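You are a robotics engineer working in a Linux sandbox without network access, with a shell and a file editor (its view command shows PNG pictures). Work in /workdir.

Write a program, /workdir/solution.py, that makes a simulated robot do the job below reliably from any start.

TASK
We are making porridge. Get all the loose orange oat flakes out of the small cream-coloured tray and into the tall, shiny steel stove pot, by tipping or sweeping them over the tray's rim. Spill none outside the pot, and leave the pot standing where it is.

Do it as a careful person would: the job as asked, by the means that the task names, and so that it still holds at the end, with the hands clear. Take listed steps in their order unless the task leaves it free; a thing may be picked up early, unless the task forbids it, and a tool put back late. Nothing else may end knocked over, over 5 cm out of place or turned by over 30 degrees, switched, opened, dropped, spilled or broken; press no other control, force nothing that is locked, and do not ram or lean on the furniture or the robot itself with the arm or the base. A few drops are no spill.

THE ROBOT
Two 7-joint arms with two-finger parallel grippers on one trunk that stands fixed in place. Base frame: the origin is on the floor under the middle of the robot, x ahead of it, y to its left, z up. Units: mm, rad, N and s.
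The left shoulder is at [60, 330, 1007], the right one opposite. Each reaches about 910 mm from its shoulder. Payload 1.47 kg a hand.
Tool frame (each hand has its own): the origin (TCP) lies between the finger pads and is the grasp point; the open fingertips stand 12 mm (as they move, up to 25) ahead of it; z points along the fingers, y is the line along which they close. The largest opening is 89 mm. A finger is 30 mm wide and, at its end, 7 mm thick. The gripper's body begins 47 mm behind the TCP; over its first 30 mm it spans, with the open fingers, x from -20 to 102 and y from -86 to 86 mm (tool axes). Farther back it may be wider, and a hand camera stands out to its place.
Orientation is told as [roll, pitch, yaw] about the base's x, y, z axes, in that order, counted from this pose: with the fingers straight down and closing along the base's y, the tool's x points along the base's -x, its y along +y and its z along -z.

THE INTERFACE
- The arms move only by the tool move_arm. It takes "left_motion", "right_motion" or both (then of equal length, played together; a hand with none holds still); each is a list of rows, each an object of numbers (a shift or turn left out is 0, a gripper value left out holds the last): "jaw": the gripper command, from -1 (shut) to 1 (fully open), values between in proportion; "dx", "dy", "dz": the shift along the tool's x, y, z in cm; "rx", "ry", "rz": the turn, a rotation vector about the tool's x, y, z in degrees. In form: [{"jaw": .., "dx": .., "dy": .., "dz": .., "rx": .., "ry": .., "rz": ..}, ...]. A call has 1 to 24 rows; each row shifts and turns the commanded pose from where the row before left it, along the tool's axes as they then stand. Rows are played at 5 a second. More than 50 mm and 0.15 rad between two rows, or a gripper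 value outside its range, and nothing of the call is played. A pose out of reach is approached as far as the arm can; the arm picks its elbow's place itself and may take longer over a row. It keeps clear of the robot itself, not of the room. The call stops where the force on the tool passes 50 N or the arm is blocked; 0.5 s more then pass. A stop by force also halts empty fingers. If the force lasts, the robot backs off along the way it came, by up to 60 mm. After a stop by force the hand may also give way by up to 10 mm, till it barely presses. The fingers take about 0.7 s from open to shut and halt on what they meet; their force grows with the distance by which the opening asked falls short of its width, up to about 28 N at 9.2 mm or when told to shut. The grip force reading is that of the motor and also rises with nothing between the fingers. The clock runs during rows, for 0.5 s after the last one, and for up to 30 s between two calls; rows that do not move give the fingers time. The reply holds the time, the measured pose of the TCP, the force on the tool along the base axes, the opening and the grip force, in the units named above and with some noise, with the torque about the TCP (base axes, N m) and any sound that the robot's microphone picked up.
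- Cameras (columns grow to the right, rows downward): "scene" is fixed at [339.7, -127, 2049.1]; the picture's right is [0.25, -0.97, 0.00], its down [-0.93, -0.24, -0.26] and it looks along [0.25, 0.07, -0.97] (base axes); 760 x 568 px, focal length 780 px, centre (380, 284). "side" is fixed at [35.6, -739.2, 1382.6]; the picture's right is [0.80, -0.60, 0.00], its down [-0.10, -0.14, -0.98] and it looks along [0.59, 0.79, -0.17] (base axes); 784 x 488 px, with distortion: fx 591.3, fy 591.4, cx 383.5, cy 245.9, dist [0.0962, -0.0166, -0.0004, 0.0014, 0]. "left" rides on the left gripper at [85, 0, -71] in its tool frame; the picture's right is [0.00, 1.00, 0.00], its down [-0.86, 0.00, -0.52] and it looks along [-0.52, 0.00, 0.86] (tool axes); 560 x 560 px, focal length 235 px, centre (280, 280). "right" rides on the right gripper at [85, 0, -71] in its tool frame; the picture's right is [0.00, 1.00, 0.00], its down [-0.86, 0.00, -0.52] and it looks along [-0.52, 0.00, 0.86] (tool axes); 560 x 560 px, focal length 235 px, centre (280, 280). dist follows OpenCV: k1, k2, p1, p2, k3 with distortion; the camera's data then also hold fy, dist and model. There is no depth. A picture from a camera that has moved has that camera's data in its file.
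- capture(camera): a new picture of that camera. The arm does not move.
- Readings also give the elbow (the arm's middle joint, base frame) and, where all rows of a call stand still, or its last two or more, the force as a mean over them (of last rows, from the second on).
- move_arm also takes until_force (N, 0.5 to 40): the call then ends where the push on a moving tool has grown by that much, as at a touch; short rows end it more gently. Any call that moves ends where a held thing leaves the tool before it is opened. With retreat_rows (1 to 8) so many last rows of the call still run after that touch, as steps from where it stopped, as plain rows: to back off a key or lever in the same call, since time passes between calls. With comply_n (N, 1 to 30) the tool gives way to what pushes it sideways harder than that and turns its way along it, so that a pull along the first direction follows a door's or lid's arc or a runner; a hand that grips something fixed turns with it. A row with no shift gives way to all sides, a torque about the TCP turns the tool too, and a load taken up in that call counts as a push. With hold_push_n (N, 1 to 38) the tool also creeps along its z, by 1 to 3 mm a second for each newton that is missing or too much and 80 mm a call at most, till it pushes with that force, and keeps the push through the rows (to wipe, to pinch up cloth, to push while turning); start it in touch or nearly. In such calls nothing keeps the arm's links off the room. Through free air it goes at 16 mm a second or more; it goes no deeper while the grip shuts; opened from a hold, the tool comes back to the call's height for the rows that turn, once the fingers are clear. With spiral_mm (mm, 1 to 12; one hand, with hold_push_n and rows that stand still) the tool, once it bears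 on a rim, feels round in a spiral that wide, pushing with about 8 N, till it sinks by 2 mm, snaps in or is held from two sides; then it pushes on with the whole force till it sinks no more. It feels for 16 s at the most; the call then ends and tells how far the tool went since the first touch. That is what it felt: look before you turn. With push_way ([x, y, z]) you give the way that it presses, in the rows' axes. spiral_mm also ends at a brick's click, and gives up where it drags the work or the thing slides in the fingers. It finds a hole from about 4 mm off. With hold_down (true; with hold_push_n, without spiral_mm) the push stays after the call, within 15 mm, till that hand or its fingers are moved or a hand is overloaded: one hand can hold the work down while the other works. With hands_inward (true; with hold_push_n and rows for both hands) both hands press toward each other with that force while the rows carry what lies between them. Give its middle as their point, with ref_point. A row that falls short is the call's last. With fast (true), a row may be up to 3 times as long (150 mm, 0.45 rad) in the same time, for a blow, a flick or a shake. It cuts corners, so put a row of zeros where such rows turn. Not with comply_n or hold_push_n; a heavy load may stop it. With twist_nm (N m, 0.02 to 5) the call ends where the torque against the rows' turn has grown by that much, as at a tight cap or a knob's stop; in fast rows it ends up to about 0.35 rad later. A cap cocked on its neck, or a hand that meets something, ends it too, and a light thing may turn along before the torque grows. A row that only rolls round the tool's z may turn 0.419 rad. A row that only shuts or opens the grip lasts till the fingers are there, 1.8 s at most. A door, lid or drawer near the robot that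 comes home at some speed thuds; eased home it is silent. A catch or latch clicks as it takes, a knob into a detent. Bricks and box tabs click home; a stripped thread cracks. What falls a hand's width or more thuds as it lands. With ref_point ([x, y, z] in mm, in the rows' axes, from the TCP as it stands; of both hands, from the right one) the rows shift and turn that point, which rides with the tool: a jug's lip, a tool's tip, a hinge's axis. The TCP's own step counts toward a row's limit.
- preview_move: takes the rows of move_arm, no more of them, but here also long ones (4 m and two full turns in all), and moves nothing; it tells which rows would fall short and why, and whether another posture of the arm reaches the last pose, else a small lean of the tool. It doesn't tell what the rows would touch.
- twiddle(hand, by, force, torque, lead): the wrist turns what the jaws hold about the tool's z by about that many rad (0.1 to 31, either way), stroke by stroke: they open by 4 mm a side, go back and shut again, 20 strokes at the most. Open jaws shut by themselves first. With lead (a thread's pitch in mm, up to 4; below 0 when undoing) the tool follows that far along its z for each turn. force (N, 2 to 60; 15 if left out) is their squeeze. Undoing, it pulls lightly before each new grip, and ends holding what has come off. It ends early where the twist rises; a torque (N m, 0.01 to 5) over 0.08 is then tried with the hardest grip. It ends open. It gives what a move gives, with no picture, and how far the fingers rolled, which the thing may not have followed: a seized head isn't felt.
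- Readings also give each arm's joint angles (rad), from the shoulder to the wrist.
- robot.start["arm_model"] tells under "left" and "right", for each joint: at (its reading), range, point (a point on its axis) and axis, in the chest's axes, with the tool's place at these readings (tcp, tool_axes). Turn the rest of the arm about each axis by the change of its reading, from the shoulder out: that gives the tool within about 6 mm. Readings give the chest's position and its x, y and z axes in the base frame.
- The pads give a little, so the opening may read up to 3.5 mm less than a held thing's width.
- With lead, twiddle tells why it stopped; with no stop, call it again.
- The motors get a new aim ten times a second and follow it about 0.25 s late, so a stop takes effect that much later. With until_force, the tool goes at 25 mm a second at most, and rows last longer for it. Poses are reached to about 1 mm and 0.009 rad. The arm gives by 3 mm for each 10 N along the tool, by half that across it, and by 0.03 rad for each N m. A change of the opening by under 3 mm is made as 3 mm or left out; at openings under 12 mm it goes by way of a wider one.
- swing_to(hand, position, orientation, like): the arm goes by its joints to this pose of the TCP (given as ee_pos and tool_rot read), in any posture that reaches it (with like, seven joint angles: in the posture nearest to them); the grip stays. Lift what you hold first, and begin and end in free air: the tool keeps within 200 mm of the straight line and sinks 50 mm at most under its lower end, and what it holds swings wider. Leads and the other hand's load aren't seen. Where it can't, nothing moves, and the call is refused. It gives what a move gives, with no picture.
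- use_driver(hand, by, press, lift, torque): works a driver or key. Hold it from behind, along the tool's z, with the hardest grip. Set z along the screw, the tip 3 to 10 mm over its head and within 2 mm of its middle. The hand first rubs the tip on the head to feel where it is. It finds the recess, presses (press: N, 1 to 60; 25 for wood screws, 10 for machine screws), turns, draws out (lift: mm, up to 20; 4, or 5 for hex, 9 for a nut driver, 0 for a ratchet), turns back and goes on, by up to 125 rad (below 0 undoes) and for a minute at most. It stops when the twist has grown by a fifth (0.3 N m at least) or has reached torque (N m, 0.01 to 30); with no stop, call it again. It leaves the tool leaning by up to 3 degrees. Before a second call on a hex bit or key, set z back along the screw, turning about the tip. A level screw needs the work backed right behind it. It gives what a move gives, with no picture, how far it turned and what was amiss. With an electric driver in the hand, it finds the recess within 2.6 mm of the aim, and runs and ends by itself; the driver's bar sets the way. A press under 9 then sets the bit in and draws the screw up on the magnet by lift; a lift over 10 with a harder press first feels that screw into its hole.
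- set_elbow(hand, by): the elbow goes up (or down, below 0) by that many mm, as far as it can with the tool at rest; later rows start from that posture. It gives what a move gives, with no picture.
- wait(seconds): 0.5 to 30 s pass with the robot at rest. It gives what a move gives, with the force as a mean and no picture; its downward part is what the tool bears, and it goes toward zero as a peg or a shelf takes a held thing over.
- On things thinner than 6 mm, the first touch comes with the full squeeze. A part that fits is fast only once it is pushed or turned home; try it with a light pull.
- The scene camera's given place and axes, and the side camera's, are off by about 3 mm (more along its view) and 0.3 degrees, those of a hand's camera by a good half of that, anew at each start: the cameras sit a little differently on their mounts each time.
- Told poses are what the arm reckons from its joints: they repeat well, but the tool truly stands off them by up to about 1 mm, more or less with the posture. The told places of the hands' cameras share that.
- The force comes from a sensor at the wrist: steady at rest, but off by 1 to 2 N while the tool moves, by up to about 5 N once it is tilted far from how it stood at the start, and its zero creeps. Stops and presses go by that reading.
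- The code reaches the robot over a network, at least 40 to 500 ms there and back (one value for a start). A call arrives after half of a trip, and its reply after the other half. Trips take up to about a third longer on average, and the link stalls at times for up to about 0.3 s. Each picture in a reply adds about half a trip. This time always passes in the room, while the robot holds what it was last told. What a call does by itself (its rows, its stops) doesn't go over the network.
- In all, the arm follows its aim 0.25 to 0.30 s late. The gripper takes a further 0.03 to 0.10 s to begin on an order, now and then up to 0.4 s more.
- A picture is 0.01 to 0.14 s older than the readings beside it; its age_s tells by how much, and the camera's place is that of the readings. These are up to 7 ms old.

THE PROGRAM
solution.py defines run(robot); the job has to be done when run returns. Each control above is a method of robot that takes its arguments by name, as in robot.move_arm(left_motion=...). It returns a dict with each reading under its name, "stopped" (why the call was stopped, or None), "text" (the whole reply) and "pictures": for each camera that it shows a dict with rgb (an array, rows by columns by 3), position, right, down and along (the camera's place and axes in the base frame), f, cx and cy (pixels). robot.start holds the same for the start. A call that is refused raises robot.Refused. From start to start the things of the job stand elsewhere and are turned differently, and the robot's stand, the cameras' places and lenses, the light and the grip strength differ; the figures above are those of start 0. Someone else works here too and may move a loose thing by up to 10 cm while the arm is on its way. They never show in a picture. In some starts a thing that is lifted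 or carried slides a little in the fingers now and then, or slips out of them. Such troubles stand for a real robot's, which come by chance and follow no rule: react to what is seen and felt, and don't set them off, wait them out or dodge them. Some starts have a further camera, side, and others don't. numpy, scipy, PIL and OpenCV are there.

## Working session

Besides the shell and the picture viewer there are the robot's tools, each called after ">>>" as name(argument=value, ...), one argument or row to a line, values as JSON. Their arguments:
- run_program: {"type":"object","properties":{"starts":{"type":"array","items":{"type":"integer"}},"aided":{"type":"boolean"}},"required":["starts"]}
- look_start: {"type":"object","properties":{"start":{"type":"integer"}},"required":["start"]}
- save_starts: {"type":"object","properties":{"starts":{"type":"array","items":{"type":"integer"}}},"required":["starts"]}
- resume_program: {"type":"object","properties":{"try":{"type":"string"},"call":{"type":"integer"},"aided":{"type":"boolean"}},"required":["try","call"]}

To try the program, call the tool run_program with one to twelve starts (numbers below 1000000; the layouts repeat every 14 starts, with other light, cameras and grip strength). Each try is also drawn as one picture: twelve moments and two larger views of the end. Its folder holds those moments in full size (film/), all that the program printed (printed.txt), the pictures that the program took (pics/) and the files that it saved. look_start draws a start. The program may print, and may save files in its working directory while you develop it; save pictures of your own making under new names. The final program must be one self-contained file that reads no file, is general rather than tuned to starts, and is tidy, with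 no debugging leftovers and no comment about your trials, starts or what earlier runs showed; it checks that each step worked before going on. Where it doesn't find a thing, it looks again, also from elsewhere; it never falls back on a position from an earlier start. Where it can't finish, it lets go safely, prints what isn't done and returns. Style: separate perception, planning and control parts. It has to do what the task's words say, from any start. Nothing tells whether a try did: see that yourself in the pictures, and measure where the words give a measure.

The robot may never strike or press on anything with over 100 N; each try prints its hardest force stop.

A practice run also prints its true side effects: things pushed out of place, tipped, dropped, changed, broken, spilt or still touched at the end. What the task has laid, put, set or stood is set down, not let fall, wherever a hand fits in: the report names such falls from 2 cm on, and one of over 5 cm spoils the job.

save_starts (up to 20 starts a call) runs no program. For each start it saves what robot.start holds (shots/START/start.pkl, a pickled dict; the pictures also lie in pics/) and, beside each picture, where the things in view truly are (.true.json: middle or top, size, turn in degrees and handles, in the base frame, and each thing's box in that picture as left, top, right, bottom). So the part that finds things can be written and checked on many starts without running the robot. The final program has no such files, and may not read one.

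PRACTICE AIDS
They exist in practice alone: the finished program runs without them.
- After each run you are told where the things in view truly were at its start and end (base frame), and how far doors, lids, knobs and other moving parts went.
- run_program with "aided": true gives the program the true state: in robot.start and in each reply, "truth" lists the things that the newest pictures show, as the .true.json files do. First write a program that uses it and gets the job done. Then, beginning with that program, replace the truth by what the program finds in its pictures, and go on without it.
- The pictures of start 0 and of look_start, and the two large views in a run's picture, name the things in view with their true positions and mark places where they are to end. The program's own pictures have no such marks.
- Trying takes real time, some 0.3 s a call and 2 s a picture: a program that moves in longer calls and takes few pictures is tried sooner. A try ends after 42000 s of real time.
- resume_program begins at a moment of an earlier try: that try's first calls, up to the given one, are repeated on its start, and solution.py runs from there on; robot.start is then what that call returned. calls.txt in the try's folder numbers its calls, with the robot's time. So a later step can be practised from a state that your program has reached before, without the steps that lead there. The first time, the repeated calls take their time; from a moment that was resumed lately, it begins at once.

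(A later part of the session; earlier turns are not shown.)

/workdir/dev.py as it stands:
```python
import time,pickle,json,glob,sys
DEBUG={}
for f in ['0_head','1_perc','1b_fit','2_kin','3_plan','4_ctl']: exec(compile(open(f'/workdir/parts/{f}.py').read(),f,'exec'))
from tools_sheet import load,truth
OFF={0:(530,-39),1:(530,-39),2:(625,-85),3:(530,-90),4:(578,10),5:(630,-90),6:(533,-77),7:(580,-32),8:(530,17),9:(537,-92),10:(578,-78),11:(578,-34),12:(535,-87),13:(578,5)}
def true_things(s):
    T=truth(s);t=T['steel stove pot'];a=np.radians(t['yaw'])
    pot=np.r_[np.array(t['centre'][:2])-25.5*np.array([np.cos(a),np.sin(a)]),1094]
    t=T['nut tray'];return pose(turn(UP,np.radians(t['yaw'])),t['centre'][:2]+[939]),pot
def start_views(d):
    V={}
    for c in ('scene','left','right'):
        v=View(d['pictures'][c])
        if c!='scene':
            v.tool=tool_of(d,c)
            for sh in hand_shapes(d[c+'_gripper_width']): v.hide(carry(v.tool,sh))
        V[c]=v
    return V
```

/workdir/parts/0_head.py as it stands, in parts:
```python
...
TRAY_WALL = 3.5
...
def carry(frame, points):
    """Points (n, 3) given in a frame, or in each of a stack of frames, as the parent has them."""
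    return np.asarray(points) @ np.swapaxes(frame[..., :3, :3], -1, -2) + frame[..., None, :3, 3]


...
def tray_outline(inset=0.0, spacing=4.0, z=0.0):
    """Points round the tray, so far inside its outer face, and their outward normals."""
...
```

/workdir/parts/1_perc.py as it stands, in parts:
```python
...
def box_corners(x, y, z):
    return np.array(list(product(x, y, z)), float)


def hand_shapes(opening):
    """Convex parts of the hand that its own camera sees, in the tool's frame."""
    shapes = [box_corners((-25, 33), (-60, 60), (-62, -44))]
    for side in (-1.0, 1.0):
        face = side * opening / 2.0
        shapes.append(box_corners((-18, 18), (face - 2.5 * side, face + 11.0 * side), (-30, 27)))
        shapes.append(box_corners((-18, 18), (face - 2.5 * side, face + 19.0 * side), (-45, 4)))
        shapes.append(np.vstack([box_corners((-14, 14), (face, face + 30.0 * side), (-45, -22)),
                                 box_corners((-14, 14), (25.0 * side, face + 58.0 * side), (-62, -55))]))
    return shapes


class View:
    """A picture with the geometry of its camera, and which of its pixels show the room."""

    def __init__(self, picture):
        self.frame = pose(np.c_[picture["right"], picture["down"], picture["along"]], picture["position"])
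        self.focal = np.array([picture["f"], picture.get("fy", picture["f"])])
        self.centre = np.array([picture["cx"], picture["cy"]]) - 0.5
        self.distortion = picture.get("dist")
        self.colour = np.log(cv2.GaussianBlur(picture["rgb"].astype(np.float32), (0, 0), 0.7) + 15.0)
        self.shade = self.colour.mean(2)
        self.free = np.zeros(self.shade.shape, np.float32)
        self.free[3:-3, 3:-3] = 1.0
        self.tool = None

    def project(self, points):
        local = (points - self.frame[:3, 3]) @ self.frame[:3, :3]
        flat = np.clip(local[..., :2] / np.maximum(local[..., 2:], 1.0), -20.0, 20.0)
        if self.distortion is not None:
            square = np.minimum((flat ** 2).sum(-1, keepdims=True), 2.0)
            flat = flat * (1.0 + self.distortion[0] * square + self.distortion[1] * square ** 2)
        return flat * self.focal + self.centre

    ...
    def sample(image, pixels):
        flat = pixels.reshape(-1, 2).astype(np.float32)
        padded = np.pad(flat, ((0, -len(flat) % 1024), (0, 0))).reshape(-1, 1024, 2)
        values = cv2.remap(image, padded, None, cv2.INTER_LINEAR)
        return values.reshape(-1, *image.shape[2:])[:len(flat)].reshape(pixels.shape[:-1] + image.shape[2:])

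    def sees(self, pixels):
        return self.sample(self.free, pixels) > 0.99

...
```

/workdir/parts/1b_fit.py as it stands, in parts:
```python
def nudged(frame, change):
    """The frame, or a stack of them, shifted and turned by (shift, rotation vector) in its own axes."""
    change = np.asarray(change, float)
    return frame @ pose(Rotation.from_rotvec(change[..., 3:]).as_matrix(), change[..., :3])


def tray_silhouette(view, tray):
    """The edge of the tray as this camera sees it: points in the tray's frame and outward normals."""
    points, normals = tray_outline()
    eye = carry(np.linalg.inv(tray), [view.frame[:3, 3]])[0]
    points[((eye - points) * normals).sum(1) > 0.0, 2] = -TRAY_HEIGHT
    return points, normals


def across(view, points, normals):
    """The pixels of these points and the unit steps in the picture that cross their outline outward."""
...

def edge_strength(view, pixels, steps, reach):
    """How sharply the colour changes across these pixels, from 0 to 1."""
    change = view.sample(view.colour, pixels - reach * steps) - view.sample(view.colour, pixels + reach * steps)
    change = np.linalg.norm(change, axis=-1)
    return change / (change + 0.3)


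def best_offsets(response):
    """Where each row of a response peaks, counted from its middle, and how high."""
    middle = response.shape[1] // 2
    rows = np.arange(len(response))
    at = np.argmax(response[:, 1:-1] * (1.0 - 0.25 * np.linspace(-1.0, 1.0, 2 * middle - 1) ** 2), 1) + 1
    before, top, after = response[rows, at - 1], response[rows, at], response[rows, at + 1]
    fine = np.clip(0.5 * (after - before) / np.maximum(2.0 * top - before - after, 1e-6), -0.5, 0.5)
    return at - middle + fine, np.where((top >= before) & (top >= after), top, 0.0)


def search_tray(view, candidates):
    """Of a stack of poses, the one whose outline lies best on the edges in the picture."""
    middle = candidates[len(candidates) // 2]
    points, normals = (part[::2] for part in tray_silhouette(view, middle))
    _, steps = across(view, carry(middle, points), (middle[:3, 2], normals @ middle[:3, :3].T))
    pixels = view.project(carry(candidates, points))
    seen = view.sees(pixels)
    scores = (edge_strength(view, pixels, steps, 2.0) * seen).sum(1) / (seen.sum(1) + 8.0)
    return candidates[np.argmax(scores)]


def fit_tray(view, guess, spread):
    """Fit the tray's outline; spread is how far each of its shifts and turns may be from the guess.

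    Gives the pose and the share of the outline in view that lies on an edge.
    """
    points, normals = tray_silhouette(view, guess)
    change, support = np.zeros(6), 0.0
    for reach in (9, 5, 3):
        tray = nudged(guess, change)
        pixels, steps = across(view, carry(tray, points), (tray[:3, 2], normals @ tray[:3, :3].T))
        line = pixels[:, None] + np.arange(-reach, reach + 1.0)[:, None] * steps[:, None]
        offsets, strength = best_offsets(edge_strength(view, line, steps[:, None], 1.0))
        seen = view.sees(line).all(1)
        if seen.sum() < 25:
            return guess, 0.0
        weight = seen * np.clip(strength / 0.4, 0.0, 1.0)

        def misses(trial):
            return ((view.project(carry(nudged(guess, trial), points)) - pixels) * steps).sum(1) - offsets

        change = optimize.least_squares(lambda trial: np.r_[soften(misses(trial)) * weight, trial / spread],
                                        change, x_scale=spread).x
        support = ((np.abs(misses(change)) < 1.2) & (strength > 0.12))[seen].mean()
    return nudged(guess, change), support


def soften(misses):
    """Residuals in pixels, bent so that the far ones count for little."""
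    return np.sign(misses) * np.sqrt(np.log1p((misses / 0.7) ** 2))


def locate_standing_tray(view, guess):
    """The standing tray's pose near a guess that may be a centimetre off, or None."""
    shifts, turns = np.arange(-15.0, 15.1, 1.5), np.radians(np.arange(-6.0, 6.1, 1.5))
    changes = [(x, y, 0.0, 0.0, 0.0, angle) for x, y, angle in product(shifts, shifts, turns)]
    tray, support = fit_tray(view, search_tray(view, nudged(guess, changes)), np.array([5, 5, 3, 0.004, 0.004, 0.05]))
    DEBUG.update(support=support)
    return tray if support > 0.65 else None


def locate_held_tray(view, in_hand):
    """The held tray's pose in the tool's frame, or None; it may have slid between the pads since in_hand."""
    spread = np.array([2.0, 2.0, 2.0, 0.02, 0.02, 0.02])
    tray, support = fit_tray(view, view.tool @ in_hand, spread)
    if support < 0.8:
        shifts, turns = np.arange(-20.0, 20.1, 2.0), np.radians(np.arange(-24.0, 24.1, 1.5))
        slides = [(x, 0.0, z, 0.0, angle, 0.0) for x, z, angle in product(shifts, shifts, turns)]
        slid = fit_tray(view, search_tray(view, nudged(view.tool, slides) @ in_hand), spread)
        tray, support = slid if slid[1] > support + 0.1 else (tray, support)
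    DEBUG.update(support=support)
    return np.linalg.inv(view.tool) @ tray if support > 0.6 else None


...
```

View /workdir/v.png

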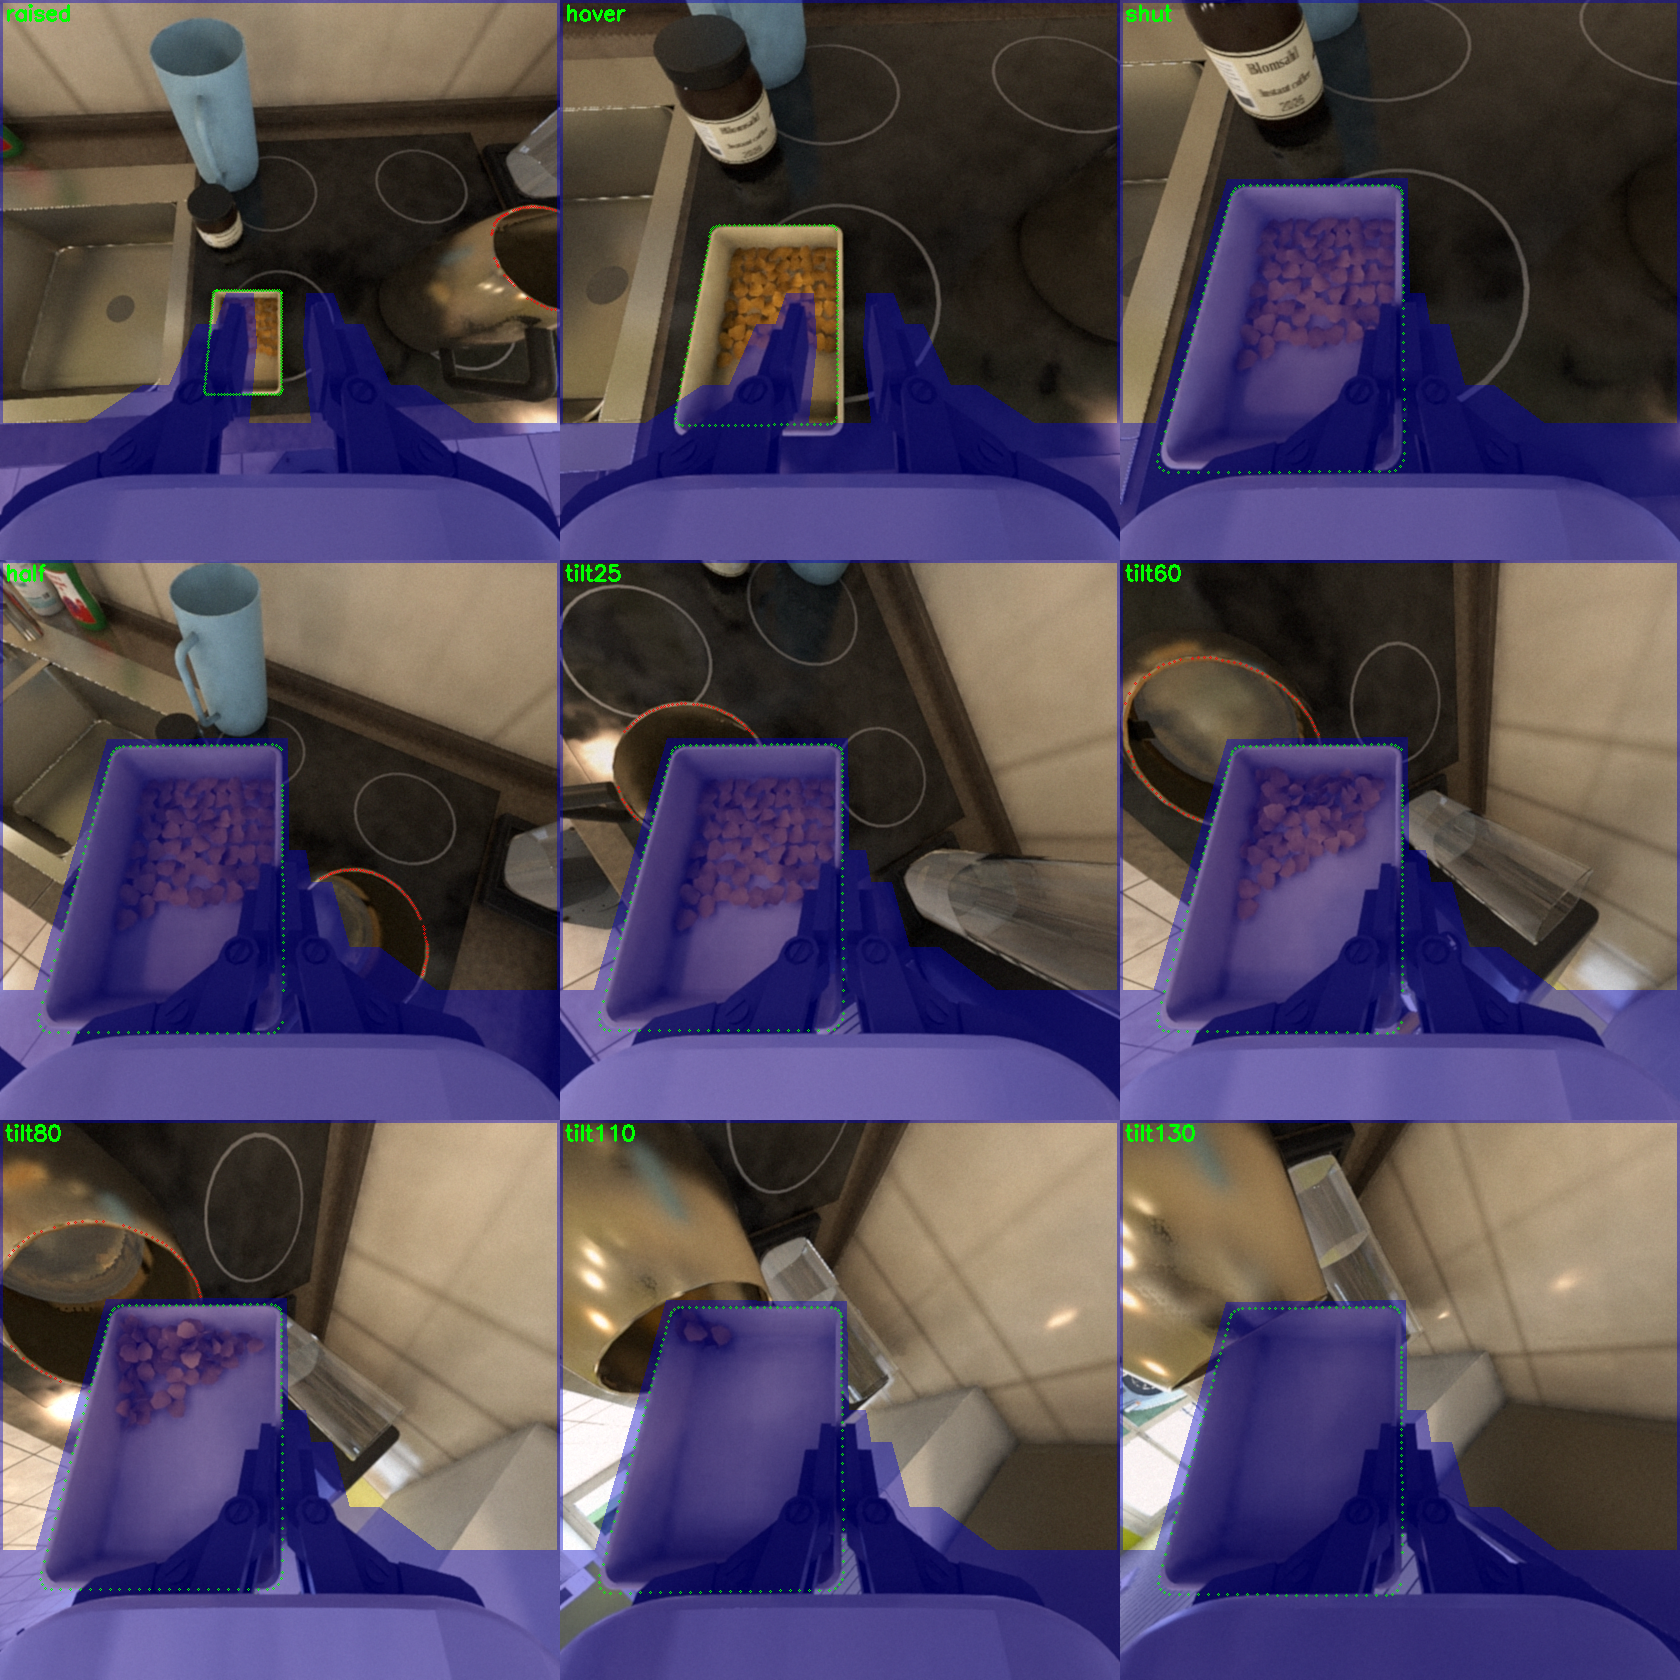

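```bash
cd /workdir; python3 - <<'E'
import re
s=open('parts/1_perc.py').read()
a=s.index('def hand_shapes');b=s.index('class View')
s=s[:a]+'''def hand_shapes(opening):
    """Convex parts of the hand that its own camera sees, in the tool's frame."""
    shapes = [box_corners((-25, 29), (-40, 40), (-62, -49))]
    for side in (-1.0, 1.0):
        face = side * opening / 2.0
        shapes.append(box_corners((-18, 17), (face - 2.5 * side, face + 9.5 * side), (-30, 27)))
        shapes.append(box_corners((-18, 17), (face - 2.5 * side, face + 15.0 * side), (-36, 6)))
        shapes.append(np.vstack([box_corners((-10, 10), (face, face + 24.0 * side), (-45, -22)),
                                 box_corners((-10, 10), (face + 5.0 * side, face + 54.0 * side), (-62, -48))]))
    return shapes


'''+s[b:]
s=s.replace('''        self.colour = np.log(cv2.GaussianBlur(picture["rgb"].astype(np.float32), (0, 0), 0.7) + 15.0)
        self.shade = self.colour.mean(2)
''','''        self.colour = cv2.GaussianBlur(picture["rgb"].astype(np.float32), (0, 0), 0.7) + 15.0
        self.shade = np.log(self.colour).mean(2)
''')
open('parts/1_perc.py','w').write(s)
s=open('parts/1b_fit.py').read()
a=s.index('def edge_strength');b=s.index('def best_offsets')
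s=s[:a]+'''def tray_colour(view, tray):
    """The colour of the tray's walls in this picture."""
    pixels = view.project(carry(tray, tray_outline(TRAY_WALL, z=-8.0)[0]))
    colours = view.sample(view.colour, pixels)[view.sees(pixels)]
    if len(colours) < 4:
        return np.full(3, 128.0)
    return np.median(colours[colours[:, 1] >= np.median(colours[:, 1])], axis=0)


def edge_strength(view, pixels, steps, reach, cream):
    """How sharply the colour changes across these pixels, where it leads away from the tray's."""
    inner, outer = (view.sample(view.colour, pixels + side * reach * steps) / cream.astype(np.float32) for side in (-1, 1))
    leaving = np.linalg.norm(outer - 1.0, axis=-1) - np.linalg.norm(inner - 1.0, axis=-1)
    return np.linalg.norm(outer - inner, axis=-1) * np.clip(1.0 + 8.0 * leaving, 0.0, 1.0)


'''+s[b:]
a=s.index('def search_tray');b=s.index('def soften')
s=s[:a]+'''def search_tray(view, candidates):
    """Of a stack of poses, the one whose outline lies best on the edges in the picture."""
    middle = candidates[len(candidates) // 2]
    points, normals = (part[::2] for part in tray_silhouette(view, middle))
    _, steps = across(view, carry(middle, points), (middle[:3, 2], normals @ middle[:3, :3].T))
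    pixels = view.project(carry(candidates, points))
    seen = view.sees(pixels)
    strength = edge_strength(view, pixels, steps, 2.0, tray_colour(view, middle))
    return candidates[np.argmax((strength / (strength + 0.3) * seen).sum(1) / (seen.sum(1) + 8.0))]


def fit_tray(view, guess, pivot, spread):
    """Fit the tray's outline; spread is how far it may shift along and turn about the pivot's axes.

    Gives the pose and the share of the outline in view that lies on an edge.
    """
    points, normals = tray_silhouette(view, guess)
    about = np.linalg.inv(pivot) @ guess
    cream = tray_colour(view, guess)
    change, support = np.zeros(6), 0.0
    for reach in (9, 5, 3):
        tray = nudged(pivot, change) @ about
        pixels, steps = across(view, carry(tray, points), (tray[:3, 2], normals @ tray[:3, :3].T))
        line = pixels[:, None] + np.arange(-reach, reach + 1.0)[:, None] * steps[:, None]
        offsets, strength = best_offsets(edge_strength(view, line, steps[:, None], 1.0, cream))
        seen = view.sees(line).all(1)
        if seen.sum() < 25:
            return guess, 0.0
        weight = seen * np.clip(strength / 0.25, 0.0, 1.0)

        def misses(trial):
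            return ((view.project(carry(nudged(pivot, trial) @ about, points)) - pixels) * steps).sum(1) - offsets

        change = optimize.least_squares(lambda trial: np.r_[soften(misses(trial)) * weight, trial / spread],
                                        change, x_scale=spread).x
        support = ((np.abs(misses(change)) < 1.2) & (strength > 0.06))[seen].mean()
    return nudged(pivot, change) @ about, support


'''+s[b:]
s=s.replace('''    tray, support = fit_tray(view, search_tray(view, nudged(guess, changes)), np.array([5, 5, 3, 0.004, 0.004, 0.05]))
''','''    rough = search_tray(view, nudged(guess, changes))
    tray, support = fit_tray(view, rough, rough, np.array([5.0, 5.0, 3.0, 0.003, 0.003, 0.05]))
''')
s=s.replace("spread = np.array([2.0, 2.0, 2.0, 0.02, 0.02, 0.02])","spread = np.array([2.0, 1.0, 2.0, 0.01, 0.02, 0.01])").replace("view.tool @ in_hand, spread","view.tool @ in_hand, view.tool, spread").replace("@ in_hand), spread)","@ in_hand), view.tool, spread)")
open('parts/1b_fit.py','w').write(s)
E
python3 t11.py | grep -v 'pot coarse'
```

```text
raised [ 0.48  0.46  7.07 -0.02  0.02  0.24] 0.972972972972973 0.08
    coarse [   1.89    2.1     0.     -0.     -0.   -177.  ] 0.41841280460357666
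    pot [ 0.89 -4.51  0.  ] (np.int64(46), np.int64(63), np.float64(50.49))
hover [ 0.55 -0.52  4.5  -0.08 -0.05  0.15] 0.9504950495049505 0.06
    coarse [ 0.1 -2.   0.   0.   0.  -0. ] 0.4774838387966156
    pot None None
down [ 0.4  -0.95  3.95  0.03  0.08  0.1 ] 0.9895833333333334 0.05
    coarse [-1.89 -2.1   0.    0.    0.   -0.  ] 0.3915769159793854
    pot None None
shut [ 1.26 -0.49  2.64 -0.17 -0.24  0.24] 0.9523809523809523 0.01
e [-0.02 -0.35 -4.04]
[0.36 1.3  3.82]
    pot None None
lift [ 1.3  -0.14 -1.23 -0.05 -0.3   0.2 ] 0.9390243902439024 0.02
    pot None None
up [ 1.31  0.02 -1.12 -0.17  0.14  0.01] 0.7073170731707317 0.2
    pot [-0.56  0.22  0.  ] (np.int64(43), np.int64(61), np.float64(49.52))
half [ 1.42 -0.2  -1.35  0.04 -0.02  0.21] 0.7530864197530864 0.16
    pot [-1.57  0.28  0.  ] (np.int64(54), np.int64(56), np.float64(48.95))
over [ 1.03 -0.29 -1.38 -0.16 -0.31  0.34] 0.8192771084337349 0.01
    pot None None
tilt25 [ 1.54 -0.29 -2.12  0.01  1.09  0.31] 0.7037037037037037 0.16
    pot [-1.68  0.28  0.  ] (np.int64(47), np.int64(63), np.float64(48.82))
tilt45 [ 1.48 -0.44 -2.57 -0.11  1.43  0.16] 0.7777777777777778 0.16
    pot [-2.14  0.76  0.  ] (np.int64(65), np.int64(71), np.float64(48.86))
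tilt60 [ 1.86 -0.37 -2.22  0.09  1.32  0.21] 0.691358024691358 0.16
    pot [-2.02  0.43  0.  ] (np.int64(58), np.int64(65), np.float64(49.24))
tilt70 [ 0.32 -0.66 -3.71 -0.57  1.46 -0.05] 0.6309523809523809 0.23
    pot [-2.26  0.32  0.  ] (np.int64(53), np.int64(57), np.float64(49.42))
tilt80 [ 1.92 -0.16 -2.29 -0.1   1.45  0.22] 0.7530864197530864 0.2
    pot [-2.08  0.21  0.  ] (np.int64(48), np.int64(58), np.float64(49.69))
tilt90 [ 1.42 -0.5  -1.83 -0.23  0.72 -0.13] 0.8765432098765432 0.02
    pot None None
tilt100 [ 1.47 -0.64 -2.23 -0.52  0.77 -0.13] 0.8048780487804879 0.02
    pot None None
tilt110 [ 2.1  -0.53 -2.   -0.5   0.55 -0.08] 0.6951219512195121 0.15
    pot None None
tilt120 [ 2.86 -0.25 -0.97  0.3   0.03  0.35] 0.7654320987654321 0.19
    pot None None
tilt130 None 0.5925925925925926 0.16
    pot None None
tilt142 None 0.5853658536585366 0.16
    pot None None
back [ 1.77 -0.18 -1.18  0.12  0.14 -0.01] 0.7530864197530864 0.16
    pot [-0.88  0.13  0.  ] (np.int64(38), np.int64(61), np.float64(49.57))
end [ 0.93  0.55  3.39 -0.02  0.01  0.32] 0.972972972972973 0.04
    coarse [   1.89    2.1     0.     -0.     -0.   -177.  ] 0.4351702630519867
    pot [-0.8   0.07  0.  ] (np.int64(41), np.int64(61), np.float64(49.51))
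('tilt25', 'tilt45') [-2.31  2.62] [-0.74 -1.46 -1.21  0.  ] 0.24872221994460975
('tilt25', 'tilt45') [-2.2   2.37] [-1.05 -1.52 -0.29 -0.27] 0.24435560708235912
('tilt25', 'tilt60') [-2.22  2.58] [-1.08 -1.71 -0.85  0.  ] 0.24757231077104647
('tilt25', 'tilt60') [-2.19  2.51] [-1.18 -1.74 -0.56 -0.08] 0.24727446272321257
('tilt25', 'tilt60', 'tilt80') [-2.42  3.3 ] [-1.47 -2.18 -1.08  0.  ] 0.26294467768153784
('tilt25', 'tilt60', 'tilt80') [-2.37  3.2 ] [-1.67 -2.26 -0.59 -0.14] 0.2620518114753243
['raised', 'up', 'half', 'tilt25', 'tilt45', 'tilt60', 'tilt70', 'tilt80', 'back', 'end'] [ 0.56 -0.5 ] [ 1.85 -0.89  2.03  0.  ] 0.9053062801356393
['raised', 'up', 'half', 'tilt25', 'tilt45', 'tilt60', 'tilt70', 'tilt80', 'back', 'end'] [ 2.13 -0.02] [ 2.37 -2.31  3.28 -0.35] 0.8985699879881726
```

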